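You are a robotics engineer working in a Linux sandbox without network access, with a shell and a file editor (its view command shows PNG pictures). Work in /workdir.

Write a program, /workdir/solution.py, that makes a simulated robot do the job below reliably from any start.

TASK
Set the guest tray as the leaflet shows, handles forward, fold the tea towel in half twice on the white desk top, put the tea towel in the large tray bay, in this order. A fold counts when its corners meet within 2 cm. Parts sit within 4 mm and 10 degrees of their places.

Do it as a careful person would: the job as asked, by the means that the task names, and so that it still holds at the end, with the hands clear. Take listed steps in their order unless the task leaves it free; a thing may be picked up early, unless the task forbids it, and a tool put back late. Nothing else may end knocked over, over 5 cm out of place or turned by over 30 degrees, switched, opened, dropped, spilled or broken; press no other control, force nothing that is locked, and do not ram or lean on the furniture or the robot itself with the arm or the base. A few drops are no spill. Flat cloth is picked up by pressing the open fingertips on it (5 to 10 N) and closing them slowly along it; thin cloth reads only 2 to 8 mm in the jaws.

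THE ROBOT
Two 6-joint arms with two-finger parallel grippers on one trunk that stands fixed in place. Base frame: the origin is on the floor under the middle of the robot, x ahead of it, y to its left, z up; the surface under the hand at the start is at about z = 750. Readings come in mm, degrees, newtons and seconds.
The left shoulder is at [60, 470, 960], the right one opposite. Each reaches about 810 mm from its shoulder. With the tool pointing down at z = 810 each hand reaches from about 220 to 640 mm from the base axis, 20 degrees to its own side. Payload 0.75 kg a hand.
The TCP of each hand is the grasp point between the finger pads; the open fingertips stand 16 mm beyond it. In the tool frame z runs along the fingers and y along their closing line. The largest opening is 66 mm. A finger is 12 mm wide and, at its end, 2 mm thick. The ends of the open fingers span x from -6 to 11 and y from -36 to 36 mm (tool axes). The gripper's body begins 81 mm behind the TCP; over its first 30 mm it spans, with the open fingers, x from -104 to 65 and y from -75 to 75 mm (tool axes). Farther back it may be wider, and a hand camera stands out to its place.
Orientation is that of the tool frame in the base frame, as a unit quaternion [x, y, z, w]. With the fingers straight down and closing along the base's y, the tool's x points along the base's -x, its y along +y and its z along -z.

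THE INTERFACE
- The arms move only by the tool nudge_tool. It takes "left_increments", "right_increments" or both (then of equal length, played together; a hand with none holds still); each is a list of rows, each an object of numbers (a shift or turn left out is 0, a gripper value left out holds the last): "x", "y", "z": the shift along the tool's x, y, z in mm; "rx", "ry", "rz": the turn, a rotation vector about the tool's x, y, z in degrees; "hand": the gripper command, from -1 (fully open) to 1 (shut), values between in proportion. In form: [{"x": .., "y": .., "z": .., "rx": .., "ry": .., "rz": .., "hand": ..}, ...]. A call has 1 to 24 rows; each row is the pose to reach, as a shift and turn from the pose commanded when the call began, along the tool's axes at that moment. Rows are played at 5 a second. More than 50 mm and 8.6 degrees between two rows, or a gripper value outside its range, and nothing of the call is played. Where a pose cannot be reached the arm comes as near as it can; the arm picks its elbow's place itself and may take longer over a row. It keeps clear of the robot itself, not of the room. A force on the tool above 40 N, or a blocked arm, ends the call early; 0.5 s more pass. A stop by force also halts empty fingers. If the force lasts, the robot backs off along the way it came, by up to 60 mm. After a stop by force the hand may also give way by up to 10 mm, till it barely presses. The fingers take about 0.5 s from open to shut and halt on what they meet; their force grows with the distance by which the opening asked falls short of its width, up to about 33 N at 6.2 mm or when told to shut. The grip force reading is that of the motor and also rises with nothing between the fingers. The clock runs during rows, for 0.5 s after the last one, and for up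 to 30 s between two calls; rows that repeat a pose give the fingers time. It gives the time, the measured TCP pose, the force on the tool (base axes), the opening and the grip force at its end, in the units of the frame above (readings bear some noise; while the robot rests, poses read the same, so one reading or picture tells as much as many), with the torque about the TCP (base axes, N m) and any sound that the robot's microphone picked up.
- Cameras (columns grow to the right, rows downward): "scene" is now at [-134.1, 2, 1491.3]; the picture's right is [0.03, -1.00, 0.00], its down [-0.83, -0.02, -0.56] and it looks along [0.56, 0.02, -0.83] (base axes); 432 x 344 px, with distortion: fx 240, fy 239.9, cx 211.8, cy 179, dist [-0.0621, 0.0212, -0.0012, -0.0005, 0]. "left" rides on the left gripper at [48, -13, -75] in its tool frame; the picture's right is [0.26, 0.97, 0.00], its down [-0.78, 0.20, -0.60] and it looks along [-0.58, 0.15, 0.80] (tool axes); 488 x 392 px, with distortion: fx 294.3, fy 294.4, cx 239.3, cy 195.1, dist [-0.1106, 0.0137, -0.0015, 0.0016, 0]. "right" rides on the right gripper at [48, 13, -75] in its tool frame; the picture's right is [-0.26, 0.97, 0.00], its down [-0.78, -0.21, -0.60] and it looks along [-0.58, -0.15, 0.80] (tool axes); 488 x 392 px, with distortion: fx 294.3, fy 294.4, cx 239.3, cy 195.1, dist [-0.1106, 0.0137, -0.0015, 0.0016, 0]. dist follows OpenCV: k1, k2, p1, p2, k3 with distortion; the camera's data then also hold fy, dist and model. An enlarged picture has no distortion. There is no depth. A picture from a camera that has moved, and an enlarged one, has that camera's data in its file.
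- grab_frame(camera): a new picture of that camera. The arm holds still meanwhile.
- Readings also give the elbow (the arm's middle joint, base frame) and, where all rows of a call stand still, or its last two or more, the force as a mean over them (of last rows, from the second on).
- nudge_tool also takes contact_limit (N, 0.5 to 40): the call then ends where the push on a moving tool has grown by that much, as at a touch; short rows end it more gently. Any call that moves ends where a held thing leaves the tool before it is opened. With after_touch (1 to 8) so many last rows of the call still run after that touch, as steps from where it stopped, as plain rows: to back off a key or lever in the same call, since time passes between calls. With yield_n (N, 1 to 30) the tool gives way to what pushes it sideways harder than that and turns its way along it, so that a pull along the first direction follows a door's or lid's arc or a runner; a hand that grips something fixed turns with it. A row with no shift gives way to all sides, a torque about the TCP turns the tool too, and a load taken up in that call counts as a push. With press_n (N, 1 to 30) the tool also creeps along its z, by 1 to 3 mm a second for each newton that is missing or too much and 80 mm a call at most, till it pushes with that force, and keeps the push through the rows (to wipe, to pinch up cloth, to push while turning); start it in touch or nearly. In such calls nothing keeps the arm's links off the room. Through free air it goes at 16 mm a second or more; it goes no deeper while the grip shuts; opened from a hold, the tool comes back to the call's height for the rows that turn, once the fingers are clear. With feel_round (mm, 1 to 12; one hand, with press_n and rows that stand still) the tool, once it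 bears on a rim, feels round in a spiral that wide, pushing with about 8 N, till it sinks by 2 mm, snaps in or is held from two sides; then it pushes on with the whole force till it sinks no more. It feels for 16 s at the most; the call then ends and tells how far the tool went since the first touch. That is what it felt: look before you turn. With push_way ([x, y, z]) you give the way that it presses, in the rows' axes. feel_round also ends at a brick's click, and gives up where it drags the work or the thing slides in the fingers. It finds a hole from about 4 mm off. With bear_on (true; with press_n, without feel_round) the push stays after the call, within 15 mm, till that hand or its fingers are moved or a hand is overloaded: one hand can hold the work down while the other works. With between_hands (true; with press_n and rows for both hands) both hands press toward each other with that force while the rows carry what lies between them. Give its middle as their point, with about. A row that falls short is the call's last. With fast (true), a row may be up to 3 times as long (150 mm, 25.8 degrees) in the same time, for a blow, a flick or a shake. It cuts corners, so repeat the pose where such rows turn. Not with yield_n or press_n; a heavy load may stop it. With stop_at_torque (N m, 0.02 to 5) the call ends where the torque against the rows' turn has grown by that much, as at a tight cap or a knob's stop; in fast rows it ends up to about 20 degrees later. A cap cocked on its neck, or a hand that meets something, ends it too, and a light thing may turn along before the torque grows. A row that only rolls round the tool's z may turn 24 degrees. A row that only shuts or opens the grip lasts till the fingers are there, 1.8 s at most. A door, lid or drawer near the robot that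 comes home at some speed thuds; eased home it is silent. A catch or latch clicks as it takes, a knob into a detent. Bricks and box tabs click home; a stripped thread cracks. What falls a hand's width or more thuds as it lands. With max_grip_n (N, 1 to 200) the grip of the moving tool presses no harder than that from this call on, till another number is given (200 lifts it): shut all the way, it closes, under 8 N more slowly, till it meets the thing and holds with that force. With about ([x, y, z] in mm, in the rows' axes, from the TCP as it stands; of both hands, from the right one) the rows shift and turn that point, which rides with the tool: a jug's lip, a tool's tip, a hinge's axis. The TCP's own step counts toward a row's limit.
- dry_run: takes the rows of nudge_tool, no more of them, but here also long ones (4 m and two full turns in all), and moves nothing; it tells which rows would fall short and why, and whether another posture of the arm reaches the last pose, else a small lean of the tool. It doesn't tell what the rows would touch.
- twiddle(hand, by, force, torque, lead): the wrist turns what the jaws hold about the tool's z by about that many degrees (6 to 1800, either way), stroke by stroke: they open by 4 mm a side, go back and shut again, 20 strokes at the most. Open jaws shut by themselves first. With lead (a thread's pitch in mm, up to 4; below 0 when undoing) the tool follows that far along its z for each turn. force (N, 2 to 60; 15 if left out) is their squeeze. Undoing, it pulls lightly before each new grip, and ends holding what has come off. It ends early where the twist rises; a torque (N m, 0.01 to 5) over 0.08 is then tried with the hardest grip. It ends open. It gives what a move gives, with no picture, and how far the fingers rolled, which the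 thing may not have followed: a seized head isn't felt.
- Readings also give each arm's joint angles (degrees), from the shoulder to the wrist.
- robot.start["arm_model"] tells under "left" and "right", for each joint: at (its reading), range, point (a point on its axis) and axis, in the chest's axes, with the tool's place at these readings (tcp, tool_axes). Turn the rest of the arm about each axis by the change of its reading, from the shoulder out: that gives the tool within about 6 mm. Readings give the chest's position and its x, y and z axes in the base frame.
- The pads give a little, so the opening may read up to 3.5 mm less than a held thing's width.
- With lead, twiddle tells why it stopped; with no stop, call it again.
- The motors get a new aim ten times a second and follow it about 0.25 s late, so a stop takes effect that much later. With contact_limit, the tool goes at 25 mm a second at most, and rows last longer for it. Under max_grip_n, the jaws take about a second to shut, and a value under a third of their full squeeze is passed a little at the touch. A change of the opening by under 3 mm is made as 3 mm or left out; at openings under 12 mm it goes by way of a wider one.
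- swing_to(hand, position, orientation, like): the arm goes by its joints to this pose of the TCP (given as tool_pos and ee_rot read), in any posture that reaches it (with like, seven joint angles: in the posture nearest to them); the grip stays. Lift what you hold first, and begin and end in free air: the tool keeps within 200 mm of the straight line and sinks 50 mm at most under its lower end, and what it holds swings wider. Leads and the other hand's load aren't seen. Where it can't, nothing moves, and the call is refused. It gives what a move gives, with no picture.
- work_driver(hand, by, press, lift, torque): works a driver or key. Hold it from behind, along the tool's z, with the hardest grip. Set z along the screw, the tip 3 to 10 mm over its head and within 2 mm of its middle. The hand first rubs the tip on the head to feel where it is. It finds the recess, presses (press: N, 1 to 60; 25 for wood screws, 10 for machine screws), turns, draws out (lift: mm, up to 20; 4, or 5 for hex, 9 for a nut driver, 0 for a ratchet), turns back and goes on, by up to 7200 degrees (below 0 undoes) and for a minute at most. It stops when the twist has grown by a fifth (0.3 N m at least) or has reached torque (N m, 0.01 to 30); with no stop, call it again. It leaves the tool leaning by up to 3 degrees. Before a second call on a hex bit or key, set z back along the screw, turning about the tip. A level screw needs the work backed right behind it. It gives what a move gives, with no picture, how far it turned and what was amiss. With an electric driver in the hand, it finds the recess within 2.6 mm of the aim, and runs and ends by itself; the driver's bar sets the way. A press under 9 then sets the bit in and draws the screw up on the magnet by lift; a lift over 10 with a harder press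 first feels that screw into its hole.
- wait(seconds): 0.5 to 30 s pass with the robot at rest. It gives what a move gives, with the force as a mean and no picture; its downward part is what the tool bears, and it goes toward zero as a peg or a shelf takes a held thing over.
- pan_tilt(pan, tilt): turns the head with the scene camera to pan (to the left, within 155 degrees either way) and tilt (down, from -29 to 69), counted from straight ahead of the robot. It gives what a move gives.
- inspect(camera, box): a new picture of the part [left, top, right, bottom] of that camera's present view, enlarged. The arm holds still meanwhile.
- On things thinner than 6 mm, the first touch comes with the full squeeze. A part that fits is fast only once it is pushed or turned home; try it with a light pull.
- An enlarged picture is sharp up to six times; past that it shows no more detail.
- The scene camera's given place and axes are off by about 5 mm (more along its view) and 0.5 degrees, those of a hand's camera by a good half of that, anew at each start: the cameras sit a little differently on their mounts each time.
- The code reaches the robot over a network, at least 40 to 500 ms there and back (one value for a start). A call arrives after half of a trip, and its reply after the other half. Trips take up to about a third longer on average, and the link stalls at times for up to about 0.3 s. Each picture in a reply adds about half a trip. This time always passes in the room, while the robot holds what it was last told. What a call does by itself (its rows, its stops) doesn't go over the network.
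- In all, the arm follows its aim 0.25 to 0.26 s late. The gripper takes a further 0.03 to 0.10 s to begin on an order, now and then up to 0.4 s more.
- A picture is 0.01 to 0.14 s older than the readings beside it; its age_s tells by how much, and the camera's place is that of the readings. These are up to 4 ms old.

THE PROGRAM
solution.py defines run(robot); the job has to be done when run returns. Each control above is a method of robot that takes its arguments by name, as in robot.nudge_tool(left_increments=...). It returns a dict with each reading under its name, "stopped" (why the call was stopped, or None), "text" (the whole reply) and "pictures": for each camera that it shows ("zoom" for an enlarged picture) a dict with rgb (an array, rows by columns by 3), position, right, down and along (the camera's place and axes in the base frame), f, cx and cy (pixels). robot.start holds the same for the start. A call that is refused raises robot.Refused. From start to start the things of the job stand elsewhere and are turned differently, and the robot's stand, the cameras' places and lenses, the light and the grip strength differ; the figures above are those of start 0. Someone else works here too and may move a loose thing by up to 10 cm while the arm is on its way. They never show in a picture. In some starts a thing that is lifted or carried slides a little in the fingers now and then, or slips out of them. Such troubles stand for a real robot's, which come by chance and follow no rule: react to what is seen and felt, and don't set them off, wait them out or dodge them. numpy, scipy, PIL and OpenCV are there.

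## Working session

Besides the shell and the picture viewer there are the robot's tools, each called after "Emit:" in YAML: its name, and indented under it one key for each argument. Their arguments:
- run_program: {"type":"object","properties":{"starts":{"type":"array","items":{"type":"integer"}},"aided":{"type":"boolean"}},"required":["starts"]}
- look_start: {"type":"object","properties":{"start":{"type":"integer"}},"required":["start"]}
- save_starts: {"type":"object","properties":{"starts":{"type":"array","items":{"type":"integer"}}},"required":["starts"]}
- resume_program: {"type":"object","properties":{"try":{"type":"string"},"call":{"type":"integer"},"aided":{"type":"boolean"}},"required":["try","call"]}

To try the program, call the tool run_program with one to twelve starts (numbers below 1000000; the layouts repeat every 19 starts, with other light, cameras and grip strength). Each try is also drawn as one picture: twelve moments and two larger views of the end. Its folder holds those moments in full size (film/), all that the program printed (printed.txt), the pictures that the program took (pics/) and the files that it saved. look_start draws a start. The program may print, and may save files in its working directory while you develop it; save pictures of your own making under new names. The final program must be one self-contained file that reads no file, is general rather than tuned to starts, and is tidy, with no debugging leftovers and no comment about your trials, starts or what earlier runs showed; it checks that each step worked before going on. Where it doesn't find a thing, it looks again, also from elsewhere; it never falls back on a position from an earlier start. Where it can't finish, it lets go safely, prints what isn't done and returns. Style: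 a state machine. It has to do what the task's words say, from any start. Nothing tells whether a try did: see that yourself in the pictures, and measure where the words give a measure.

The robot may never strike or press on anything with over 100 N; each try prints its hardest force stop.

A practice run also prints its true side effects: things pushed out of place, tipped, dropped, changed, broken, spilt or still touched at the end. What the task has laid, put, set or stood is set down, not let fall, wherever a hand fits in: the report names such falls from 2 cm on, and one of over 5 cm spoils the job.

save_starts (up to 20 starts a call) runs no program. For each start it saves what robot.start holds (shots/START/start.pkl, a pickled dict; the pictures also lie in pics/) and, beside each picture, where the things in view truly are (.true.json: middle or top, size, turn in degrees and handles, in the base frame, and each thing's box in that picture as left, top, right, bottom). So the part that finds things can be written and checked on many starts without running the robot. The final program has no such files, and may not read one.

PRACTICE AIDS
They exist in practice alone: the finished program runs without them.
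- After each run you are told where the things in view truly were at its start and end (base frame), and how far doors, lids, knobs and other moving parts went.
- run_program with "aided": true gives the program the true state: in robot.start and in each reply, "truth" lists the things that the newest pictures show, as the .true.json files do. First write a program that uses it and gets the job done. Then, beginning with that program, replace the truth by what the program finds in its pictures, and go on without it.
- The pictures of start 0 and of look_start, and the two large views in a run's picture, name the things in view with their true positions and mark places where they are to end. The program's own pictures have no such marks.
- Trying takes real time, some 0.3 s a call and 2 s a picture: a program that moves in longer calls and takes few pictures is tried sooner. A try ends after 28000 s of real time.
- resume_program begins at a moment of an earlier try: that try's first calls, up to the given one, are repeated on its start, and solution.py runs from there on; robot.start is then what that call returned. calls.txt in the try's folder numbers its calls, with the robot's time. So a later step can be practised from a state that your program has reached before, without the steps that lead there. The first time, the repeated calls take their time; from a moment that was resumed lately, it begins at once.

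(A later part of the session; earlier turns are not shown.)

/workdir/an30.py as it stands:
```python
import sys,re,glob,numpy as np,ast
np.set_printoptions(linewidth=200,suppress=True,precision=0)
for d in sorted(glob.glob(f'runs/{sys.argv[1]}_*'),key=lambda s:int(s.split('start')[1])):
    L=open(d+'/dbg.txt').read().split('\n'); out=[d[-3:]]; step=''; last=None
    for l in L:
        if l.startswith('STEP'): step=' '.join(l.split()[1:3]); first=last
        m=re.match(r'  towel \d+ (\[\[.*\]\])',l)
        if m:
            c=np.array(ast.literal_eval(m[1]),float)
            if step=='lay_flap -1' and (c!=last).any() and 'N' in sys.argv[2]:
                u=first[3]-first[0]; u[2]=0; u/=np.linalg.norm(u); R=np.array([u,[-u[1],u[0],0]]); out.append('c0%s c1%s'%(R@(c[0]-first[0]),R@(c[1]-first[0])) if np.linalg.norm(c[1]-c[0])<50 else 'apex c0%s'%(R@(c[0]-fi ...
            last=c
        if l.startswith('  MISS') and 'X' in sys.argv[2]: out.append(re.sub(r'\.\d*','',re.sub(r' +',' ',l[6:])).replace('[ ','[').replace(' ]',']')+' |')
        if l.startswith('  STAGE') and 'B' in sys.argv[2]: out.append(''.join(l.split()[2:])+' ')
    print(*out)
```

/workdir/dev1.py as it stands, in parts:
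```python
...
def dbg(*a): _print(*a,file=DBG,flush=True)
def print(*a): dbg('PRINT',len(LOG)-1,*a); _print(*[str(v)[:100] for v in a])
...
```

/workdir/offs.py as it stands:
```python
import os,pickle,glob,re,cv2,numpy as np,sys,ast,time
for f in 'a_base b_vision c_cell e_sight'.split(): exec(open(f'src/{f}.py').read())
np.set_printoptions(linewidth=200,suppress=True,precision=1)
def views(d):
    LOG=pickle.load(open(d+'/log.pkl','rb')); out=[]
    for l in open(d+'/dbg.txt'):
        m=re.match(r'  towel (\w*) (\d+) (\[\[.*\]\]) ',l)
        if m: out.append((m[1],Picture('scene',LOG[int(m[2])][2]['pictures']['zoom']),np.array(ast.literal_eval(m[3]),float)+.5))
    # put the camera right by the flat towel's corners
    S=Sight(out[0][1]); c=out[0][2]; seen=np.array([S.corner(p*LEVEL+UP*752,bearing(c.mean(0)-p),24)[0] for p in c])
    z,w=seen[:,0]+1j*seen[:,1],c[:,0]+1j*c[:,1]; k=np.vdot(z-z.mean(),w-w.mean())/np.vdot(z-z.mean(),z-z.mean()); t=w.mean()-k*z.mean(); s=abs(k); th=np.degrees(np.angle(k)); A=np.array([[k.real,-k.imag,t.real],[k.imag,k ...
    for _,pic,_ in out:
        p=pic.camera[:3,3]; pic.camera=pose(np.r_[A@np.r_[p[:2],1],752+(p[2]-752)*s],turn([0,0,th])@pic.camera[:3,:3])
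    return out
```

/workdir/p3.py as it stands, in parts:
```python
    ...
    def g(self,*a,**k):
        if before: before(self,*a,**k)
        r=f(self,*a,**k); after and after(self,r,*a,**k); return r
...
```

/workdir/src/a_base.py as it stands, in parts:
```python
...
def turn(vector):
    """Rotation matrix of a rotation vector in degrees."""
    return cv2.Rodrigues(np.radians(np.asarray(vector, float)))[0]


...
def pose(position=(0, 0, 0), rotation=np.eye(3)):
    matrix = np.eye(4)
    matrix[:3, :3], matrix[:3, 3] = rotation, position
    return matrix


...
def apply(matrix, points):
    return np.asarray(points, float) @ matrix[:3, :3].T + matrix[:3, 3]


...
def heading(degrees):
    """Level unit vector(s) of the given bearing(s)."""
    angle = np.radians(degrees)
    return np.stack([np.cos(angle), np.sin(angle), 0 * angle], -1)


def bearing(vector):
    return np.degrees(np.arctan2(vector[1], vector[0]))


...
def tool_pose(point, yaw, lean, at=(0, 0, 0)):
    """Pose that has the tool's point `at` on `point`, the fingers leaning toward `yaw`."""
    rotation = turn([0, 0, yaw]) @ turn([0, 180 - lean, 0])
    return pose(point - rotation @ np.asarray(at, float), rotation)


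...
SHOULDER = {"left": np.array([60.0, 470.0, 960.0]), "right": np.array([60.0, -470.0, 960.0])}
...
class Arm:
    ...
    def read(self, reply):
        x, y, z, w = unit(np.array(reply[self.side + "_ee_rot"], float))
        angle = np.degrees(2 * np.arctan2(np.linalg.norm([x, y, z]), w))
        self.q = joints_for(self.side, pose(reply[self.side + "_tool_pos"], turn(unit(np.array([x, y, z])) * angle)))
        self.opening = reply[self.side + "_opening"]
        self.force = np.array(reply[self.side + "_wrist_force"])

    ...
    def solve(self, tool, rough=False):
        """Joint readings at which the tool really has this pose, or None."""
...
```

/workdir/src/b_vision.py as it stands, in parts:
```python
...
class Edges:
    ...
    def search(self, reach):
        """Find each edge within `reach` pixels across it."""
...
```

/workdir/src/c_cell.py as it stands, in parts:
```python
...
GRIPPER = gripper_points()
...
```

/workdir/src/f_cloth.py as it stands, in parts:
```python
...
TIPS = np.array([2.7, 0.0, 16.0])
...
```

Emit:
run_program:
  starts: [342,343,345,347,348,349,350,351,354,356,357,360]
  aided: true

```text
start 342: the program ran to its end; ended at 312 s after 120 calls; force stops 0; side effects: none; picture: runs/031_start342/film.png
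truly, at the start (base frame, mm): guest tray middle [401.0, 32.0, 760.0], turned -90.0 degrees; red cup holder middle [458.0, -195.0, 776.0], turned -180.0 degrees; small white cup middle [353.0, -282.0, 786.0], turned -87.0 degrees; yellow cup holder middle [294.0, -195.0, 776.0], turned -180.0 degrees; small white cup middle [441.0, -297.0, 786.0], turned -117.0 degrees; green cup holder middle [547.0, -173.0, 776.0], turned 88.0 degrees; small white cup middle [395.0, -429.0, 780.0], turned -55.0 degrees; blue cup holder middle [376.0, -195.0, 776.0], turned -180.0 degrees; small white cup middle [555.0, -249.0, 786.0], turned -85.0 degrees; tea towel middle [478.0, 403.0, 751.0], its own corners [[232.0, 465.0, 752.0], [337.0, 190.0, 751.0], [725.0, 341.0, 754.0], [615.0, 617.0, 752.0]], 99% lying open; white desk top top [507.0, 35.0, 750.0], turned -90.0 degrees; large tray bay top [346.0, 31.0, 755.0], turned -90.0 degrees; cup board middle [414.0, -250.0, 753.0], turned -90.0 degrees; tray leaflet middle [699.0, -60.0, 883.0], turned -90.0 degrees
truly, at the end (base frame, mm): guest tray middle [401.0, 32.0, 760.0], turned -90.0 degrees; red cup holder middle [458.0, -195.0, 776.0], turned -180.0 degrees; small white cup middle [353.0, -282.0, 786.0], turned -87.0 degrees; yellow cup holder middle [294.0, -195.0, 776.0], turned -180.0 degrees; small white cup middle [441.0, -297.0, 786.0], turned -117.0 degrees; green cup holder middle [547.0, -173.0, 776.0], turned 88.0 degrees; small white cup middle [395.0, -429.0, 780.0], turned -55.0 degrees; blue cup holder middle [376.0, -195.0, 776.0], turned -180.0 degrees; small white cup middle [555.0, -249.0, 786.0], turned -85.0 degrees; tea towel middle [489.0, 485.0, 755.0], its own corners [[390.0, 477.0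, 755.0], [562.0, 572.0, 772.0], [560.0, 590.0, 755.0], [572.0, 586.0, 751.0]], 29% lying open; white desk top top [507.0, 35.0, 750.0], turned -90.0 degrees; large tray bay top [346.0, 31.0, 755.0], turned -90.0 degrees; cup board middle [414.0, -250.0, 753.0], turned -90.0 degrees
check_towel: the towel is crumpled
gap 212
real 620 cpu 8

start 343: the program ran to its end; ended at 299 s after 124 calls; force stops 0; side effects: none; picture: runs/031_start343/film.png
truly, at the start (base frame, mm): guest tray middle [415.0, 36.0, 760.0], turned -87.0 degrees; red cup holder middle [460.0, -414.0, 770.0], turned 89.0 degrees; small white cup middle [322.0, -282.0, 786.0], turned -82.0 degrees; yellow cup holder middle [599.0, -399.0, 770.0], turned -87.0 degrees; small white cup middle [362.0, -413.0, 780.0], turned -138.0 degrees; green cup holder middle [540.0, -195.0, 776.0], turned -180.0 degrees; small white cup middle [484.0, -293.0, 786.0], turned 28.0 degrees; blue cup holder middle [376.0, -195.0, 776.0], turned -180.0 degrees; small white cup middle [460.0, -173.0, 786.0], turned 16.0 degrees; tea towel middle [515.0, 358.0, 751.0], its own corners [[315.0, 513.0, 752.0], [301.0, 219.0, 751.0], [718.0, 202.0, 754.0], [727.0, 500.0, 752.0]], 99% lying open; white desk top top [507.0, 35.0, 750.0], turned -90.0 degrees; large tray bay top [361.0, 33.0, 755.0], turned -87.0 degrees; cup board middle [414.0, -250.0, 753.0], turned -90.0 degrees; tray leaflet middle [702.0, -59.0, 883.0], turned -88.0 degrees
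truly, at the end (base frame, mm): guest tray middle [415.0, 36.0, 760.0], turned -87.0 degrees; red cup holder middle [460.0, -414.0, 770.0], turned 89.0 degrees; small white cup middle [322.0, -282.0, 786.0], turned -82.0 degrees; yellow cup holder middle [599.0, -399.0, 770.0], turned -87.0 degrees; small white cup middle [362.0, -413.0, 780.0], turned -138.0 degrees; green cup holder middle [540.0, -195.0, 776.0], turned -180.0 degrees; small white cup middle [484.0, -293.0, 786.0], turned 28.0 degrees; blue cup holder middle [376.0, -195.0, 776.0], turned -180.0 degrees; small white cup middle [460.0, -173.0, 786.0], turned 16.0 degrees; tea towel middle [360.0, 11.0, 760.0], its own corners [[269.0, 91.0, 770.0], [283.0, 102.0, 757.0], [274.0, 90.0, 761.0], [285.0, 105.0, 756.0]], 26% lying open; white desk top top [507.0, 35.0, 750.0], turned -90.0 degrees; large tray bay top [361.0, 33.0, 755.0], turned -87.0 degrees; cup board middle [414.0, -250.0, 753.0], turned -90.0 degrees
lay_far_flap: the fingers hold no cloth
gap 21
real 753 cpu 8

start 345: the program ran to its end; ended at 429 s after 147 calls; force stops 0; side effects: none; picture: runs/031_start345/film.png
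truly, at the start (base frame, mm): guest tray middle [401.0, 16.0, 760.0], turned -89.0 degrees; red cup holder middle [472.0, -419.0, 770.0], turned -106.0 degrees; small white cup middle [294.0, -300.0, 786.0], turned -90.0 degrees; yellow cup holder middle [294.0, -195.0, 776.0], turned 180.0 degrees; small white cup middle [460.0, -302.0, 786.0], turned -69.0 degrees; green cup holder middle [478.0, -196.0, 776.0], turned 119.0 degrees; small white cup middle [674.0, -350.0, 780.0], turned 1.0 degrees; blue cup holder middle [376.0, -195.0, 776.0], turned 180.0 degrees; small white cup middle [540.0, -300.0, 786.0], turned -90.0 degrees; tea towel middle [502.0, 405.0, 751.0], its own corners [[327.0, 587.0, 752.0], [270.0, 297.0, 751.0], [680.0, 222.0, 754.0], [732.0, 515.0, 752.0]], 99% lying open; white desk top top [507.0, 34.0, 750.0], turned -90.0 degrees; large tray bay top [346.0, 15.0, 755.0], turned -89.0 degrees; cup board middle [414.0, -250.0, 753.0], turned -90.0 degrees; tray leaflet middle [704.0, -37.0, 883.0], turned -88.0 degrees
truly, at the end (base frame, mm): guest tray middle [401.0, 16.0, 760.0], turned -89.0 degrees; red cup holder middle [472.0, -419.0, 770.0], turned -106.0 degrees; small white cup middle [294.0, -300.0, 786.0], turned -90.0 degrees; yellow cup holder middle [294.0, -195.0, 776.0], turned 180.0 degrees; small white cup middle [460.0, -302.0, 786.0], turned -69.0 degrees; green cup holder middle [478.0, -196.0, 776.0], turned 119.0 degrees; small white cup middle [674.0, -350.0, 780.0], turned 1.0 degrees; blue cup holder middle [376.0, -195.0, 776.0], turned 180.0 degrees; small white cup middle [540.0, -300.0, 786.0], turned -90.0 degrees; tea towel middle [340.0, -3.0, 761.0], its own corners [[324.0, -89.0, 774.0],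 [289.0, 89.0, 774.0], [281.0, 109.0, 758.0], [284.0, 120.0, 756.0]], 27% lying open; white desk top top [507.0, 34.0, 750.0], turned -90.0 degrees; large tray bay top [346.0, 15.0, 755.0], turned -89.0 degrees; cup board middle [414.0, -250.0, 753.0], turned -90.0 degrees
lay_far_flap: the fingers hold no cloth
gap 213
real 857 cpu 9

start 347: the program ran to its end; ended at 283 s after 117 calls; force stops 0; side effects: none; picture: runs/031_start347/film.png
truly, at the start (base frame, mm): guest tray middle [409.0, 30.0, 760.0], turned -94.0 degrees; red cup holder middle [458.0, -195.0, 776.0], turned 180.0 degrees; small white cup middle [396.0, -416.0, 780.0], turned 88.0 degrees; yellow cup holder middle [294.0, -195.0, 776.0], turned 180.0 degrees; small white cup middle [377.0, -239.0, 786.0], turned -73.0 degrees; green cup holder middle [540.0, -195.0, 776.0], turned 180.0 degrees; small white cup middle [539.0, -286.0, 786.0], turned -11.0 degrees; blue cup holder middle [487.0, -430.0, 770.0], turned -19.0 degrees; small white cup middle [675.0, -388.0, 780.0], turned 112.0 degrees; tea towel middle [488.0, 351.0, 751.0], its own corners [[265.0, 469.0, 752.0], [300.0, 178.0, 756.0], [714.0, 232.0, 754.0], [672.0, 526.0, 752.0]], 99% lying open; white desk top top [507.0, 34.0, 750.0], turned -90.0 degrees; large tray bay top [355.0, 34.0, 755.0], turned -94.0 degrees; cup board middle [414.0, -250.0, 753.0], turned -90.0 degrees; tray leaflet middle [699.0, -60.0, 883.0], turned -90.0 degrees
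truly, at the end (base frame, mm): guest tray middle [418.0, 37.0, 760.0], turned -97.0 degrees; red cup holder middle [458.0, -195.0, 776.0], turned 180.0 degrees; small white cup middle [396.0, -416.0, 780.0], turned 88.0 degrees; yellow cup holder middle [294.0, -195.0, 776.0], turned 180.0 degrees; small white cup middle [377.0, -239.0, 786.0], turned -73.0 degrees; green cup holder middle [540.0, -195.0, 776.0], turned 180.0 degrees; small white cup middle [539.0, -286.0, 786.0], turned -11.0 degrees; blue cup holder middle [487.0, -430.0, 770.0], turned -19.0 degrees; small white cup middle [675.0, -388.0, 780.0], turned 112.0 degrees; tea towel middle [344.0, 24.0, 761.0], its own corners [[229.0, -13.0, 753.0], [310.0, 123.0, 778.0], [297.0, 140.0, 757.0], [304.0, 149.0, 756.0]], 31% lying open; white desk top top [507.0, 34.0, 750.0], turned -90.0 degrees; large tray bay top [364.0, 44.0, 755.0], turned -97.0 degrees; cup board middle [414.0, -250.0, 753.0], turned -90.0 degrees
check_towel: the towel lies over the tray's rim
gap 179
real 706 cpu 8

start 348: the program ran to its end; ended at 244 s after 115 calls; force stops 0; side effects: none; picture: runs/031_start348/film.png
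truly, at the start (base frame, mm): guest tray middle [364.0, -30.0, 760.0], turned -90.0 degrees; red cup holder middle [281.0, -451.0, 770.0], turned 72.0 degrees; small white cup middle [244.0, -350.0, 786.0], turned -90.0 degrees; yellow cup holder middle [244.0, -245.0, 776.0], turned 180.0 degrees; small white cup middle [384.0, -339.0, 786.0], turned 169.0 degrees; green cup holder middle [439.0, -239.0, 776.0], turned 54.0 degrees; small white cup middle [450.0, -468.0, 780.0], turned 2.0 degrees; blue cup holder middle [326.0, -245.0, 776.0], turned 180.0 degrees; small white cup middle [666.0, -360.0, 780.0], turned -66.0 degrees; tea towel middle [487.0, 371.0, 751.0], its own corners [[303.0, 545.0, 752.0], [260.0, 253.0, 751.0], [673.0, 196.0, 754.0], [712.0, 491.0, 752.0]], 99% lying open; white desk top top [457.0, -16.0, 750.0], turned -90.0 degrees; large tray bay top [309.0, -30.0, 755.0], turned -90.0 degrees; cup board middle [364.0, -300.0, 753.0], turned -90.0 degrees; tray leaflet middle [648.0, -92.0, 883.0], turned -88.0 degrees
truly, at the end (base frame, mm): guest tray middle [364.0, -30.0, 760.0], turned -90.0 degrees; red cup holder middle [281.0, -451.0, 770.0], turned 72.0 degrees; small white cup middle [244.0, -350.0, 786.0], turned -90.0 degrees; yellow cup holder middle [244.0, -245.0, 776.0], turned 180.0 degrees; small white cup middle [384.0, -339.0, 786.0], turned 169.0 degrees; green cup holder middle [439.0, -239.0, 776.0], turned 54.0 degrees; small white cup middle [450.0, -468.0, 780.0], turned 2.0 degrees; blue cup holder middle [326.0, -245.0, 776.0], turned 180.0 degrees; small white cup middle [666.0, -360.0, 780.0], turned -66.0 degrees; tea towel middle [484.0, 437.0, 754.0], its own corners [[306.0, 552.0, 751.0],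 [312.0, 537.0, 760.0], [510.0, 327.0, 760.0], [713.0, 473.0, 752.0]], 52% lying open; white desk top top [457.0, -16.0, 750.0], turned -90.0 degrees; large tray bay top [309.0, -30.0, 755.0], turned -90.0 degrees; cup board middle [364.0, -300.0, 753.0], turned -90.0 degrees
lay_far_flap: a place on the towel is out of reach
lay_far_flap: a place on the towel is out of reach
lay_far_flap: a place on the towel is out of reach
lay_far_flap: a place on the towel is out of reach
lay_far_flap: laying the far corner did not work
gap 415
real 489 cpu 7

start 349: the program ran to its end; ended at 291 s after 123 calls; force stops 0; side effects: none; picture: runs/031_start349/film.png
truly, at the start (base frame, mm): guest tray middle [400.0, 49.0, 760.0], turned -93.0 degrees; red cup holder middle [450.0, -175.0, 776.0], turned 179.0 degrees; small white cup middle [456.0, -429.0, 780.0], turned 83.0 degrees; yellow cup holder middle [287.0, -171.0, 776.0], turned 179.0 degrees; small white cup middle [458.0, -267.0, 786.0], turned -6.0 degrees; green cup holder middle [643.0, -411.0, 770.0], turned 89.0 degrees; small white cup middle [542.0, -251.0, 786.0], turned 152.0 degrees; blue cup holder middle [365.0, -168.0, 776.0], turned 9.0 degrees; small white cup middle [546.0, -170.0, 786.0], turned -87.0 degrees; tea towel middle [495.0, 405.0, 751.0], its own corners [[340.0, 605.0, 752.0], [253.0, 323.0, 751.0], [653.0, 204.0, 754.0], [735.0, 490.0, 752.0]], 99% lying open; white desk top top [507.0, 35.0, 750.0], turned -90.0 degrees; large tray bay top [346.0, 52.0, 755.0], turned -93.0 degrees; cup board middle [405.0, -229.0, 753.0], turned -91.0 degrees
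truly, at the end (base frame, mm): guest tray middle [400.0, 49.0, 760.0], turned -93.0 degrees; red cup holder middle [450.0, -175.0, 776.0], turned 179.0 degrees; small white cup middle [456.0, -429.0, 780.0], turned 83.0 degrees; yellow cup holder middle [287.0, -171.0, 776.0], turned 179.0 degrees; small white cup middle [458.0, -267.0, 786.0], turned -6.0 degrees; green cup holder middle [643.0, -411.0, 770.0], turned 89.0 degrees; small white cup middle [542.0, -251.0, 786.0], turned 152.0 degrees; blue cup holder middle [365.0, -168.0, 776.0], turned 9.0 degrees; small white cup middle [546.0, -170.0, 786.0], turned -87.0 degrees; tea towel middle [348.0, 30.0, 762.0], its own corners [[264.0, 125.0, 767.0], [283.0, 136.0, 758.0], [415.0, 7.0, 756.0], [276.0, 145.0, 756.0]], 26% lying open; white desk top top [507.0, 35.0, 750.0], turned -90.0 degrees; large tray bay top [346.0, 52.0, 755.0], turned -93.0 degrees; cup board middle [405.0, -229.0, 753.0], turned -91.0 degrees
gap 196
real 614 cpu 8

start 350: the program ran to its end; ended at 286 s after 119 calls; force stops 0; side effects: none; picture: runs/031_start350/film.png
truly, at the start (base frame, mm): guest tray middle [368.0, -18.0, 760.0], turned -87.0 degrees; red cup holder middle [415.0, -346.0, 776.0], turned -95.0 degrees; small white cup middle [250.0, -481.0, 780.0], turned 68.0 degrees; yellow cup holder middle [244.0, -245.0, 776.0], turned 180.0 degrees; small white cup middle [326.0, -350.0, 786.0], turned -90.0 degrees; green cup holder middle [456.0, -252.0, 776.0], turned 19.0 degrees; small white cup middle [334.0, -480.0, 780.0], turned -171.0 degrees; blue cup holder middle [329.0, -236.0, 776.0], turned -94.0 degrees; small white cup middle [621.0, -379.0, 780.0], turned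 63.0 degrees; tea towel middle [464.0, 397.0, 751.0], its own corners [[247.0, 527.0, 752.0], [268.0, 233.0, 751.0], [684.0, 267.0, 754.0], [657.0, 563.0, 752.0]], 99% lying open; white desk top top [457.0, -16.0, 750.0], turned -90.0 degrees; large tray bay top [314.0, -20.0, 755.0], turned -87.0 degrees; cup board middle [364.0, -300.0, 753.0], turned -90.0 degrees; tray leaflet middle [651.0, -101.0, 883.0], turned -90.0 degrees
truly, at the end (base frame, mm): guest tray middle [368.0, -18.0, 760.0], turned -87.0 degrees; red cup holder middle [415.0, -346.0, 776.0], turned -95.0 degrees; small white cup middle [250.0, -481.0, 780.0], turned 68.0 degrees; yellow cup holder middle [244.0, -245.0, 776.0], turned 180.0 degrees; small white cup middle [326.0, -350.0, 786.0], turned -90.0 degrees; green cup holder middle [456.0, -252.0, 776.0], turned 19.0 degrees; small white cup middle [334.0, -480.0, 780.0], turned -171.0 degrees; blue cup holder middle [329.0, -236.0, 776.0], turned -94.0 degrees; small white cup middle [621.0, -379.0, 780.0], turned 63.0 degrees; tea towel middle [316.0, -36.0, 760.0], its own corners [[239.0, 58.0, 772.0], [251.0, 61.0, 759.0], [242.0, 60.0, 758.0], [251.0, 66.0, 756.0]], 25% lying open; white desk top top [457.0, -16.0, 750.0], turned -90.0 degrees; large tray bay top [314.0, -20.0, 755.0], turned -87.0 degrees; cup board middle [364.0, -300.0, 753.0], turned -90.0 degrees
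gap 14
real 663 cpu 7

start 351: the program ran to its end; ended at 341 s after 144 calls; force stops 0; side effects: none; picture: runs/031_start351/film.png
truly, at the start (base frame, mm): guest tray middle [370.0, -31.0, 760.0], turned -87.0 degrees; red cup holder middle [408.0, -245.0, 776.0], turned 180.0 degrees; small white cup middle [266.0, -355.0, 786.0], turned -90.0 degrees; yellow cup holder middle [244.0, -245.0, 776.0], turned 180.0 degrees; small white cup middle [468.0, -463.0, 780.0], turned 154.0 degrees; green cup holder middle [490.0, -245.0, 776.0], turned 180.0 degrees; small white cup middle [351.0, -343.0, 786.0], turned 120.0 degrees; blue cup holder middle [326.0, -245.0, 776.0], turned 180.0 degrees; small white cup middle [490.0, -350.0, 786.0], turned -90.0 degrees; tea towel middle [444.0, 373.0, 751.0], its own corners [[221.0, 493.0, 752.0], [256.0, 200.0, 751.0], [670.0, 253.0, 754.0], [629.0, 548.0, 752.0]], 99% lying open; white desk top top [457.0, -16.0, 750.0], turned -90.0 degrees; large tray bay top [316.0, -33.0, 755.0], turned -87.0 degrees; cup board middle [364.0, -300.0, 753.0], turned -90.0 degrees; tray leaflet middle [659.0, -105.0, 883.0], turned -90.0 degrees
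truly, at the end (base frame, mm): guest tray middle [370.0, -31.0, 760.0], turned -87.0 degrees; red cup holder middle [408.0, -245.0, 776.0], turned 180.0 degrees; small white cup middle [266.0, -355.0, 786.0], turned -90.0 degrees; yellow cup holder middle [244.0, -245.0, 776.0], turned 180.0 degrees; small white cup middle [468.0, -463.0, 780.0], turned 154.0 degrees; green cup holder middle [490.0, -245.0, 776.0], turned 180.0 degrees; small white cup middle [351.0, -343.0, 786.0], turned 120.0 degrees; blue cup holder middle [326.0, -245.0, 776.0], turned 180.0 degrees; small white cup middle [490.0, -350.0, 786.0], turned -90.0 degrees; tea towel middle [307.0, -62.0, 761.0], its own corners [[274.0, -141.0, 772.0], [252.0, 37.0, 759.0], [233.0, 39.0, 760.0], [241.0, 52.0, 757.0]], 27% lying open; white desk top top [457.0, -16.0, 750.0], turned -90.0 degrees; large tray bay top [316.0, -33.0, 755.0], turned -87.0 degrees; cup board middle [364.0, -300.0, 753.0], turned -90.0 degrees
check_towel: the towel lies over the tray's rim
gap 196
real 750 cpu 9

start 354: the program ran to its end; ended at 269 s after 111 calls; force stops 0; side effects: none; picture: runs/031_start354/film.png
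truly, at the start (base frame, mm): guest tray middle [403.0, 24.0, 760.0], turned -91.0 degrees; red cup holder middle [435.0, -192.0, 776.0], turned -179.0 degrees; small white cup middle [292.0, -403.0, 780.0], turned 45.0 degrees; yellow cup holder middle [271.0, -194.0, 776.0], turned -179.0 degrees; small white cup middle [394.0, -293.0, 786.0], turned -80.0 degrees; green cup holder middle [517.0, -191.0, 776.0], turned -179.0 degrees; small white cup middle [459.0, -427.0, 780.0], turned -161.0 degrees; blue cup holder middle [353.0, -193.0, 776.0], turned -179.0 degrees; small white cup middle [497.0, -279.0, 786.0], turned 87.0 degrees; tea towel middle [527.0, 429.0, 751.0], its own corners [[290.0, 517.0, 752.0], [364.0, 232.0, 751.0], [767.0, 341.0, 754.0], [686.0, 628.0, 752.0]], 99% lying open; white desk top top [507.0, 34.0, 750.0], turned -90.0 degrees; large tray bay top [349.0, 24.0, 755.0], turned -91.0 degrees; cup board middle [392.0, -247.0, 753.0], turned -89.0 degrees; tray leaflet middle [705.0, -74.0, 883.0], turned -92.0 degrees
truly, at the end (base frame, mm): guest tray middle [403.0, 24.0, 760.0], turned -91.0 degrees; red cup holder middle [435.0, -192.0, 776.0], turned -179.0 degrees; small white cup middle [292.0, -403.0, 780.0], turned 45.0 degrees; yellow cup holder middle [271.0, -194.0, 776.0], turned -179.0 degrees; small white cup middle [394.0, -293.0, 786.0], turned -80.0 degrees; green cup holder middle [517.0, -191.0, 776.0], turned -179.0 degrees; small white cup middle [459.0, -427.0, 780.0], turned -161.0 degrees; blue cup holder middle [353.0, -193.0, 776.0], turned -179.0 degrees; small white cup middle [497.0, -279.0, 786.0], turned 87.0 degrees; tea towel middle [355.0, 0.0, 760.0], its own corners [[282.0, 96.0, 769.0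], [292.0, 100.0, 756.0], [280.0, 98.0, 756.0], [297.0, 104.0, 756.0]], 25% lying open; white desk top top [507.0, 34.0, 750.0], turned -90.0 degrees; large tray bay top [349.0, 24.0, 755.0], turned -91.0 degrees; cup board middle [392.0, -247.0, 753.0], turned -89.0 degrees
gap 18
real 717 cpu 7

start 356: the program ran to its end; ended at 250 s after 108 calls; force stops 0; side effects: none; picture: runs/031_start356/film.png
truly, at the start (base frame, mm): guest tray middle [405.0, 44.0, 760.0], turned -86.0 degrees; red cup holder middle [446.0, -180.0, 776.0], turned -177.0 degrees; small white cup middle [288.0, -294.0, 786.0], turned -87.0 degrees; yellow cup holder middle [343.0, -185.0, 776.0], turned -99.0 degrees; small white cup middle [455.0, -279.0, 786.0], turned 162.0 degrees; green cup holder middle [528.0, -176.0, 776.0], turned -177.0 degrees; small white cup middle [708.0, -313.0, 780.0], turned -93.0 degrees; blue cup holder middle [361.0, -444.0, 770.0], turned 46.0 degrees; small white cup middle [545.0, -400.0, 780.0], turned -147.0 degrees; tea towel middle [484.0, 404.0, 751.0], its own corners [[312.0, 589.0, 752.0], [250.0, 301.0, 751.0], [659.0, 218.0, 754.0], [716.0, 510.0, 752.0]], 99% lying open; white desk top top [507.0, 35.0, 750.0], turned -90.0 degrees; large tray bay top [350.0, 40.0, 755.0], turned -86.0 degrees; cup board middle [405.0, -237.0, 753.0], turned -87.0 degrees; tray leaflet middle [704.0, -42.0, 883.0], turned -91.0 degrees
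truly, at the end (base frame, mm): guest tray middle [405.0, 44.0, 760.0], turned -86.0 degrees; red cup holder middle [446.0, -180.0, 776.0], turned -177.0 degrees; small white cup middle [288.0, -294.0, 786.0], turned -87.0 degrees; yellow cup holder middle [343.0, -185.0, 776.0], turned -99.0 degrees; small white cup middle [455.0, -279.0, 786.0], turned 162.0 degrees; green cup holder middle [528.0, -176.0, 776.0], turned -177.0 degrees; small white cup middle [708.0, -313.0, 780.0], turned -93.0 degrees; blue cup holder middle [361.0, -444.0, 770.0], turned 46.0 degrees; small white cup middle [545.0, -400.0, 780.0], turned -147.0 degrees; tea towel middle [353.0, 21.0, 760.0], its own corners [[268.0, 109.0, 771.0], [278.0, 118.0, 756.0], [271.0, 103.0, 762.0], [284.0, 119.0, 756.0]], 25% lying open; white desk top top [507.0, 35.0, 750.0], turned -90.0 degrees; large tray bay top [350.0, 40.0, 755.0], turned -86.0 degrees; cup board middle [405.0, -237.0, 753.0], turned -87.0 degrees
gap 21
real 586 cpu 7

start 357: the program ran to its end; ended at 303 s after 129 calls; force stops 0; side effects: none; picture: runs/031_start357/film.png
truly, at the start (base frame, mm): guest tray middle [403.0, 18.0, 760.0], turned -89.0 degrees; red cup holder middle [458.0, -195.0, 776.0], turned 180.0 degrees; small white cup middle [485.0, -422.0, 780.0], turned -79.0 degrees; yellow cup holder middle [294.0, -195.0, 776.0], turned 180.0 degrees; small white cup middle [355.0, -329.0, 786.0], turned 89.0 degrees; green cup holder middle [540.0, -195.0, 776.0], turned 180.0 degrees; small white cup middle [458.0, -300.0, 786.0], turned -90.0 degrees; blue cup holder middle [376.0, -195.0, 776.0], turned 180.0 degrees; small white cup middle [540.0, -300.0, 786.0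], turned -90.0 degrees; tea towel middle [546.0, 355.0, 751.0], its own corners [[322.0, 473.0, 752.0], [360.0, 180.0, 751.0], [773.0, 237.0, 754.0], [729.0, 531.0, 752.0]], 99% lying open; white desk top top [507.0, 34.0, 750.0], turned -90.0 degrees; large tray bay top [348.0, 17.0, 755.0], turned -89.0 degrees; cup board middle [414.0, -250.0, 753.0], turned -90.0 degrees; tray leaflet middle [703.0, -64.0, 883.0], turned -90.0 degrees
truly, at the end (base frame, mm): guest tray middle [403.0, 18.0, 760.0], turned -89.0 degrees; red cup holder middle [458.0, -195.0, 776.0], turned 180.0 degrees; small white cup middle [485.0, -422.0, 780.0], turned -79.0 degrees; yellow cup holder middle [294.0, -195.0, 776.0], turned 180.0 degrees; small white cup middle [355.0, -329.0, 786.0], turned 89.0 degrees; green cup holder middle [540.0, -195.0, 776.0], turned 180.0 degrees; small white cup middle [458.0, -300.0, 786.0], turned -90.0 degrees; blue cup holder middle [376.0, -195.0, 776.0], turned 180.0 degrees; small white cup middle [540.0, -300.0, 786.0], turned -90.0 degrees; tea towel middle [347.0, -3.0, 759.0], its own corners [[255.0, 80.0, 766.0], [267.0, 95.0, 756.0], [258.0, 80.0, 756.0], [279.0, 93.0, 756.0]], 26% lying open; white desk top top [507.0, 34.0, 750.0], turned -90.0 degrees; large tray bay top [348.0, 17.0, 755.0], turned -89.0 degrees; cup board middle [414.0, -250.0, 753.0], turned -90.0 degrees
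lay_far_flap: the fingers hold no cloth
gap 27
real 708 cpu 8

start 360: the program ran to its end; ended at 267 s after 99 calls; force stops 0; side effects: none; picture: runs/031_start360/film.png
truly, at the start (base frame, mm): guest tray middle [406.0, 33.0, 760.0], turned -89.0 degrees; red cup holder middle [474.0, -191.0, 776.0], turned -31.0 degrees; small white cup middle [341.0, -314.0, 786.0], turned 82.0 degrees; yellow cup holder middle [294.0, -195.0, 776.0], turned 180.0 degrees; small white cup middle [402.0, -420.0, 780.0], turned -105.0 degrees; green cup holder middle [505.0, -434.0, 770.0], turned 142.0 degrees; small white cup middle [458.0, -300.0, 786.0], turned -90.0 degrees; blue cup holder middle [376.0, -195.0, 776.0], turned 180.0 degrees; small white cup middle [540.0, -300.0, 786.0], turned -90.0 degrees; tea towel middle [474.0, 395.0, 751.0], its own corners [[294.0, 572.0, 752.0], [245.0, 281.0, 751.0], [657.0, 217.0, 754.0], [701.0, 511.0, 752.0]], 99% lying open; white desk top top [507.0, 34.0, 750.0], turned -90.0 degrees; large tray bay top [352.0, 32.0, 755.0], turned -89.0 degrees; cup board middle [414.0, -250.0, 753.0], turned -90.0 degrees; tray leaflet middle [691.0, -55.0, 883.0], turned -90.0 degrees
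truly, at the end (base frame, mm): guest tray middle [406.0, 33.0, 760.0], turned -89.0 degrees; red cup holder middle [474.0, -191.0, 776.0], turned -31.0 degrees; small white cup middle [341.0, -314.0, 786.0], turned 82.0 degrees; yellow cup holder middle [294.0, -195.0, 776.0], turned 180.0 degrees; small white cup middle [402.0, -420.0, 780.0], turned -105.0 degrees; green cup holder middle [505.0, -434.0, 770.0], turned 142.0 degrees; small white cup middle [458.0, -300.0, 786.0], turned -90.0 degrees; blue cup holder middle [376.0, -195.0, 776.0], turned 180.0 degrees; small white cup middle [540.0, -300.0, 786.0], turned -90.0 degrees; tea towel middle [496.0, 479.0, 755.0], its own corners [[429.0, 563.0, 754.0], [619.0, 516.0, 763.0], [609.0, 534.0, 752.0], [620.0, 513.0, 751.0]], 32% lying open; white desk top top [507.0, 34.0, 750.0], turned -90.0 degrees; large tray bay top [352.0, 32.0, 755.0], turned -89.0 degrees; cup board middle [414.0, -250.0, 753.0], turned -90.0 degrees
check_towel: the towel is crumpled
gap 197
real 640 cpu 7
```

```bash
cd /workdir; python3 cmp4.py 031; python3 an30.py 031 X; S=1.9 python3 sv2.py 031 M,N,F#0,F,X
```

```text
342/0 12 -16 N -3 X 36 | sl 408x299/1.00 M/2.0 -206,-182 N/1.7 (5,-13) F/1.7 (7,-12)(-3,3) X/7.9 (190,-4)(-8,10) fit.70,.79 cuff (183,-6)(-8,10) fit.69,.74 cuff (196,-7)(-8,10) !the_towel_is_crumpled
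343/1 18 -16 N 5 X 36 | M/1.9 -214,-163 N/2.3 (5,-14) F !_fingers_hold_no_cloth (5,-14)(-162,-175) F/1.9 (7,-11)(-13,3) X/3.4 (0,6)(5,-2)(-9,10)=17/21 fit.89,.90 B/6.5 (-14,16)(-3,2)(-15,11)=21/25
345/3 12 -16 N 13 X 30 | M/2.3 -215,-183 N/2.1 (12,-18) F !_fingers_hold_no_cloth (12,-18)(-170,-191) F/2.1 (18,-13)(-5,-4) X/2.5 (183,3)(-5,3) fit.68,.74 cuff (183,3)(-5,3) fit.68,.69 cuff (182,4)(-5,3) fit.68,.68 cuff (182,3)(-5,3) fit.69,.71 B/3.2 (181,1)(-10,5)
347/5 18 -16 N -3 X 30 | M/2.4 -217,-173 N/2.1 (6,-13) F/1.7 (8,-10)(0,0) X/2.1 (-187,14)(-29,-9)(-5,5)=187/187 fit.69,.77 cuff (-180,18)(-19,-9)(-5,5)=180/180 fit.69,.84 B/3.4 (-162,75)(-26,-6)(-9,7)=178/178 !es_over_the_tray's_rim
348/6 12 -16 N 5 X 36 | M/2.0 -208,-180 N/2.0 (9,-14) F/1.7 !_towel_is_out_of_reach (9,-14)(-164,-181) F/2.0 !_towel_is_out_of_reach (9,-14)(-168,-182) F/2.0 !_towel_is_out_of_reach (9,-14)(-170,-182) F/2.0 !_towel_is_out_of_reach (9,-14)(-171,-182) !ar_corner_did_not_work
349/7 18 -16 N 13 X 36 | M/2.1 -219,-139 N/1.9 (7,-14) X/3.8 (-9,4)(-3,-9)(-162,-135)=211/211 fit.78,.72 cuff (-9,4)(-3,-9)(-160,-138)=211/211 fit.78,.78 cuff (-9,4)(-3,-9)(-160,-138)=211/211 fit.78,.77 cuff (-9,4)(-3,-9)(-162,-135)=211/211 fit.78,.78 B/7.3 (-20,12)(-9,-7)(-138,-139)=195/195
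350/8 12 -10 N -3 X 30 | sl 410x301/1.00 M/2.1 -201,-172 N/1.8 (7,-12) F/1.6 (12,-9)(-3,5) X/3.8 (-6,11)(0,-2)(-4,9)=13/19 fit.92,.90 B/5.0 (-8,12)(-5,0)(-6,9)=14/21
351/9 18 -10 N 5 X 30 | sl 411x299/1.00 M/1.8 -208,-172 N/1.8 (5,-11) F/1.6 (11,-8)(0,1) X/7.1 (206,-7)(-8,11) fit.68,.75 cuff (190,-7)(-9,11) fit.69,.66 cuff (186,-7)(-9,11) fit.69,.67 cuff (-197,-26)(-14,-9)(-10,9)=198/198 fit.68,.64 B/4.4 (-193,-33)(-15,-11)(-13,8)=195/196 !es_over_the_tray's_rim
354/12 12 -10 N 13 X 36 | M/2.1 -199,-172 N/1.6 (2,-9) F/1.6 (5,-6)(1,11) X/3.0 (-2,9)(4,2)(-4,13)=13/18 fit.89,.88 B/5.2 (-8,15)(-4,5)(-6,17)=18/21
356/14 18 -10 N -3 X 36 | M/2.2 -208,-165 N/2.2 (4,-19) F/1.9 (9,-13)(-14,2) X/3.2 (-3,10)(1,0)(-9,11)=14/21 fit.87,.88 B/6.5 (-10,16)(-1,6)(-16,13)=20/24
357/15 12 -10 N 5 X 30 | M/1.9 -208,-171 N/1.9 (-1,-12) F !_fingers_hold_no_cloth (-1,-12)(-162,-175) F/1.9 (6,-7)(-4,15) X/3.3 (4,12)(7,4)(-6,17)=19/19 fit.90,.91 B/5.9 (-13,24)(2,12)(-13,21)=27/29
360/18 18 -10 N 13 X 30 | M/2.0 -213,-166 N/2.0 (5,-9) F/2.0 (6,-8)(-4,9) X/2.0 (-195,30)(-1,3)(-13,20)=197/197 !the_towel_is_crumpled
342  [0 0] true [-219 -31] c3 [6 -6] |
343  [-6 2] true [-45 6] c3 [7 -17] |  [0 -2] true [-41 5] c3 [9 -18] |
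345  [0 0] true [-207 -28] c3 [-1 -22] |
347  [0 0] true [-188 15] c3 [-0 -3] |
348
349  [3 5] true [-59 0] c3 [14 -11] |
350  [-1 1] true [-56 -16] c3 [2 -9] |
351  [0 0] true [-221 -43] c3 [14 -10] |
354  [-13 1] true [-45 5] c3 [12 -14] |  [-0 1] true [-35 5] c3 [16 -14] |
356  [-5 -2] true [-52 5] c3 [14 -22] |
357  [-7 -0] true [-60 -9] c3 [9 -27] |  [-0 -2] true [-58 -11] c3 [13 -27] |
360  [-11 5] true [-202 30] c3 [16 -25] |  [12 -9] true [-193 32] c3 [22 -25] |  [2 -4] true [-194 34] c3 [15 -25] |
```

View /workdir/v/a.png

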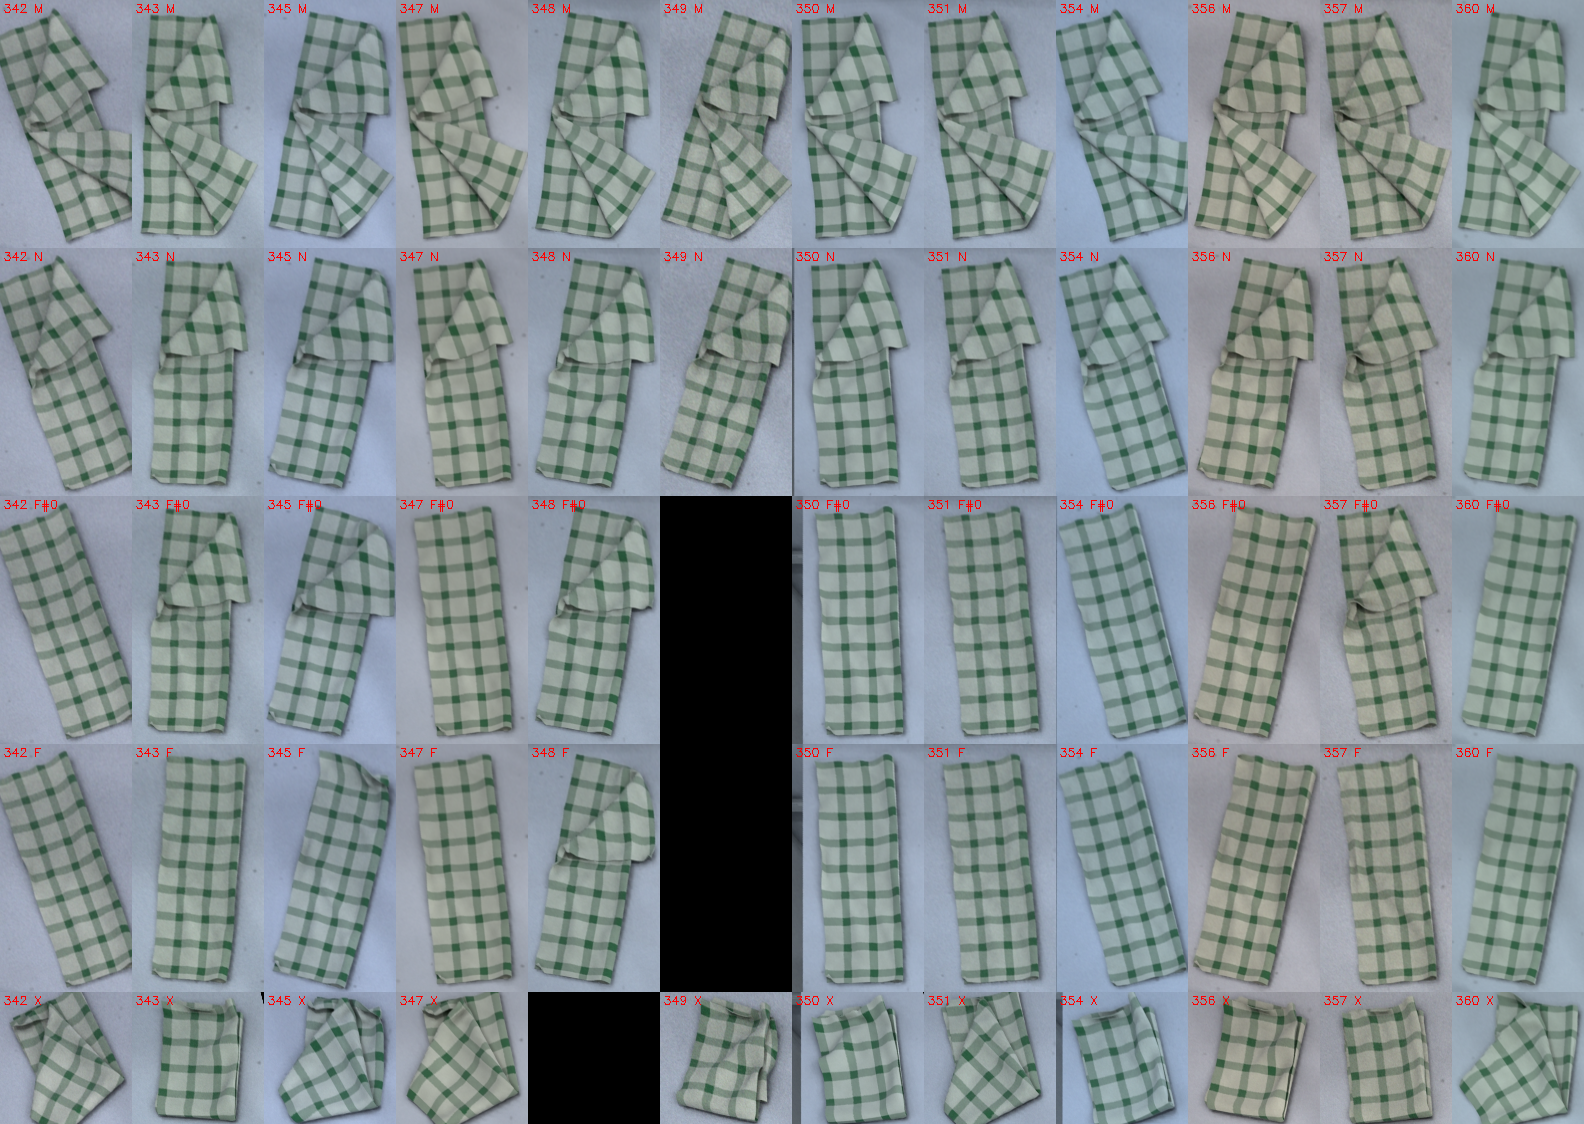

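```bash
cd /workdir && cat > an31.py <<'EOF'
import sys,re,glob,numpy as np,ast
np.set_printoptions(linewidth=200,suppress=True,precision=0)
for run in sys.argv[1:]:
  for d in sorted(glob.glob(f'runs/{run}_*'),key=lambda s:int(s.split('start')[1])):
    L=open(d+'/dbg.txt').read().split('\n'); w=44
    for i,l in enumerate(L):
        if l.startswith('VARIANT'): w=int(re.search(r'X (\d+)',l)[1])
        if l.startswith('SURVEY'): s=l
        if l.startswith('STEP fold_across'):
            c=np.array(ast.literal_eval(re.search(r'\[\[.*\]\]',s)[0]),float)
            if np.linalg.norm(c[1]-c[0])>60: continue
            b=np.radians(float(s.split()[-1])); u=np.array([np.cos(b),np.sin(b),0]); nums=lambda t:[float(x) for x in re.findall(r'-?\d+\.?\d*',t)]
            p=nums(L[i+1]); H=[nums(x) for x in L[i+1:i+9] if x.startswith('    hold')]; end=next(x for x in L[i:] if x.startswith('SURVEY')); e=np.array(ast.literal_eval(re.search(r'\[\[.*\]\]',end)[0]),float)
            print(d[-3:],w,'outer %.0f'%((np.array(H[0][1:4])-c[0])@u-w/2),'top %.0f'%((c[1]-c[0])@u),'dz',p[3],'roll',p[4],'z',H[0][3],'open',*[h[4] for h in H[:3]],'ONE' if np.linalg.norm(e[0]-e[3])>120 else '')
EOF
python3 an31.py 029 030 031
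```

```text
305 44 outer -8 top 6 dz 0.3 roll 1.1 z 753.3 open 8.5 4.2 4.2 
306 44 outer -12 top 4 dz -2.7 roll 1.5 z 750.8 open 6.4 4.2 4.2 
309 44 outer -0 top 5 dz -2.3 roll 1.6 z 751.3 open 3.4 3.4 3.4 
312 44 outer -3 top 5 dz -0.2 roll 1.4 z 752.6 open 3.3 3.3 3.3 
315 44 outer -11 top 0 dz -2.2 roll 1.7 z 751.2 open 9.0 3.5 3.5 
316 44 outer -5 top 5 dz 0.1 roll 1.6 z 753.2 open 3.1 2.9 2.9 
319 44 outer -5 top 3 dz -0.3 roll 1.8 z 752.4 open 6.5 2.9 2.9 
323 44 outer -5 top 6 dz -0.7 roll 1.7 z 752.3 open 3.1 3.1 3.1 
324 44 outer -3 top 8 dz 0.1 roll 1.6 z 752.9 open 3.6 3.6 3.6 
325 36 outer -2 top -1 dz -0.5 roll 1.7 z 752.2 open 3.5 3.2 3.2 
326 36 outer 8 top 16 dz -2.1 roll 1.8 z 751.4 open 3.6 2.9 2.9 
328 44 outer -1 top 0 dz -1.6 roll 1.6 z 751.9 open 3.2 2.9 2.9 
330 44 outer -3 top 5 dz -0.8 roll 1.3 z 752.5 open 8.4 6.5 3.0 
331 36 outer -5 top 0 dz -0.3 roll 1.9 z 752.7 open 3.6 3.2 3.2 
332 36 outer -10 top 13 dz -0.6 roll 1.3 z 752.2 open 6.2 3.4 3.4 
334 44 outer -6 top 7 dz -0.8 roll 1.4 z 752.1 open 7.8 3.3 3.3 
335 44 outer -6 top 5 dz -2.1 roll 2.0 z 751.6 open 3.2 3.2 3.2 
338 36 outer -3 top 1 dz 0.0 roll 1.4 z 752.9 open 3.5 3.2 3.2 
339 36 outer 3 top 18 dz -2.1 roll 1.8 z 751.3 open 3.6 3.6 3.6 
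342 36 outer -6 top 7 dz -1.2 roll 1.5 z 752.1 open 7.9 6.3 6.3 ONE
343 36 outer -6 top 7 dz -1.7 roll 1.8 z 751.6 open 3.4 3.4 3.4 
345 30 outer 4 top 17 dz -1.1 roll 1.6 z 751.6 open 2.5 2.3 2.3 ONE
347 30 outer 2 top 8 dz -0.3 roll 1.9 z 752.4 open 2.1 2.0 2.0 ONE
349 36 outer -3 top 7 dz -2.5 roll 1.7 z 750.7 open 3.8 3.4 3.4 
350 30 outer -2 top 12 dz -0.7 roll 1.8 z 752.1 open 3.8 3.6 3.6 
351 30 outer -1 top 11 dz -1.0 roll 1.5 z 752.1 open 7.1 6.4 6.4 ONE
354 36 outer -12 top 5 dz -2.3 roll 1.8 z 751.2 open 3.0 2.9 2.9 
356 36 outer -12 top 8 dz -1.7 roll 1.9 z 751.7 open 3.2 3.2 3.2 
357 30 outer -12 top 6 dz -1.4 roll 1.9 z 751.1 open 3.3 3.3 3.3 
360 30 outer -12 top 6 dz -0.2 roll 1.9 z 752.7 open 2.0 2.0 2.0 ONE
```

```bash
cd /workdir && cat > off11.py <<'EOF'
exec(open('offs.py').read()); exec(open('src/f_cloth.py').read())
class A(Arm):
    def __init__(s): s.side='left'; s.errors=lambda:np.zeros(16)
a=A()
for p,yaw in (((706,477,767),-50),((706,477,767),130),((706,477,767),-20),((680,477,767),-50)):
  p=np.array(p,float); print(p,yaw)
  for lean in (10,15,20,25,30,35,40,45):
    toward=bearing(p-SHOULDER['left']); R=turn(-lean*heading(toward+90))@tool_pose(p,yaw,0)[:3,:3]; T=pose(p-R@TIPS,R); g=apply(T,GRIPPER); print('  ',lean,a.solve(T),'front %.0f low %.0f'%(g[:,0].max(),g[g[:,0].argmax(),2]))
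EOF
python3 off11.py; grep -h "leaflet\|wall" runs/031_start348/dbg.txt | head -3
```

```text
[706. 477. 767.] -50
   10 None front 777 low 881
   15 [ 0.4 65.2 35.7  0.1 64.2 50.4] front 766 low 887
   20 [ 0.4 59.3 48.5  0.1 52.2 50.4] front 756 low 891
   25 [ 0.4 55.4 57.8  0.1 41.8 50.3] front 745 low 895
   30 [ 0.4 52.6 65.2  0.2 32.1 50.3] front 733 low 898
   35 [ 0.4 50.7 71.5  0.3 22.9 50.1] front 731 low 785
   40 [ 0.4 49.4 76.7  0.6 13.9 49.8] front 730 low 787
   45 [ 0.4 48.7 81.2  1.9  5.1 48.5] front 728 low 789
[706. 477. 767.] 130
   10 None front 763 low 876
   15 [   0.8   63.8   38.5   -0.1   62.7 -129.2] front 753 low 880
   20 [   0.8   58.5   50.4   -0.1   51.1 -129.1] front 743 low 884
   25 [   0.8   54.8   59.3   -0.1   40.9 -129.1] front 734 low 780
   30 [   0.8   52.2   66.5   -0.2   31.3 -129. ] front 733 low 783
   35 [   0.9   50.4   72.5   -0.3   22.1 -128.9] front 731 low 785
   40 [   0.9   49.2   77.6   -0.7   13.2 -128.5] front 730 low 787
   45 [   0.9   48.7   81.9   -2.2    4.4 -127. ] front 728 low 789
[706. 477. 767.] -20
   10 None front 796 low 884
   15 [ 0.5 65.5 35.   0.  64.5 20.5] front 786 low 892
   20 [ 0.5 59.5 48.1  0.  52.4 20.5] front 775 low 898
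   25 [ 0.5 55.6 57.4  0.1 42.  20.5] front 763 low 904
   30 [ 0.5 52.7 64.9  0.1 32.3 20.5] front 751 low 908
   35 [ 0.5 50.7 71.2  0.2 23.  20.4] front 738 low 912
   40 [ 0.5 49.4 76.5  0.3 14.  20.3] front 726 low 914
   45 [ 0.5 48.8 81.   0.9  5.2 19.7] front 718 low 780
[680. 477. 767.] -50
   10 [ 0.4 61.8 41.6  0.  66.6 50.4] front 751 low 881
   15 [ 0.4 56.5 53.   0.1 55.5 50.4] front 740 low 887
   20 [ 0.4 52.7 61.7  0.1 45.6 50.4] front 730 low 891
   25 [ 0.4 49.9 69.   0.2 36.1 50.3] front 719 low 895
   30 [ 0.4 47.7 75.2  0.3 27.  50.2] front 707 low 898
   35 [ 0.4 46.2 80.6  0.4 18.1 50. ] front 705 low 785
   40 [ 0.4 45.3 85.3  1.   9.4 49.5] front 704 low 787
   45 [ 0.4 45.  89.3 14.5  0.7 36. ] front 702 low 789
```

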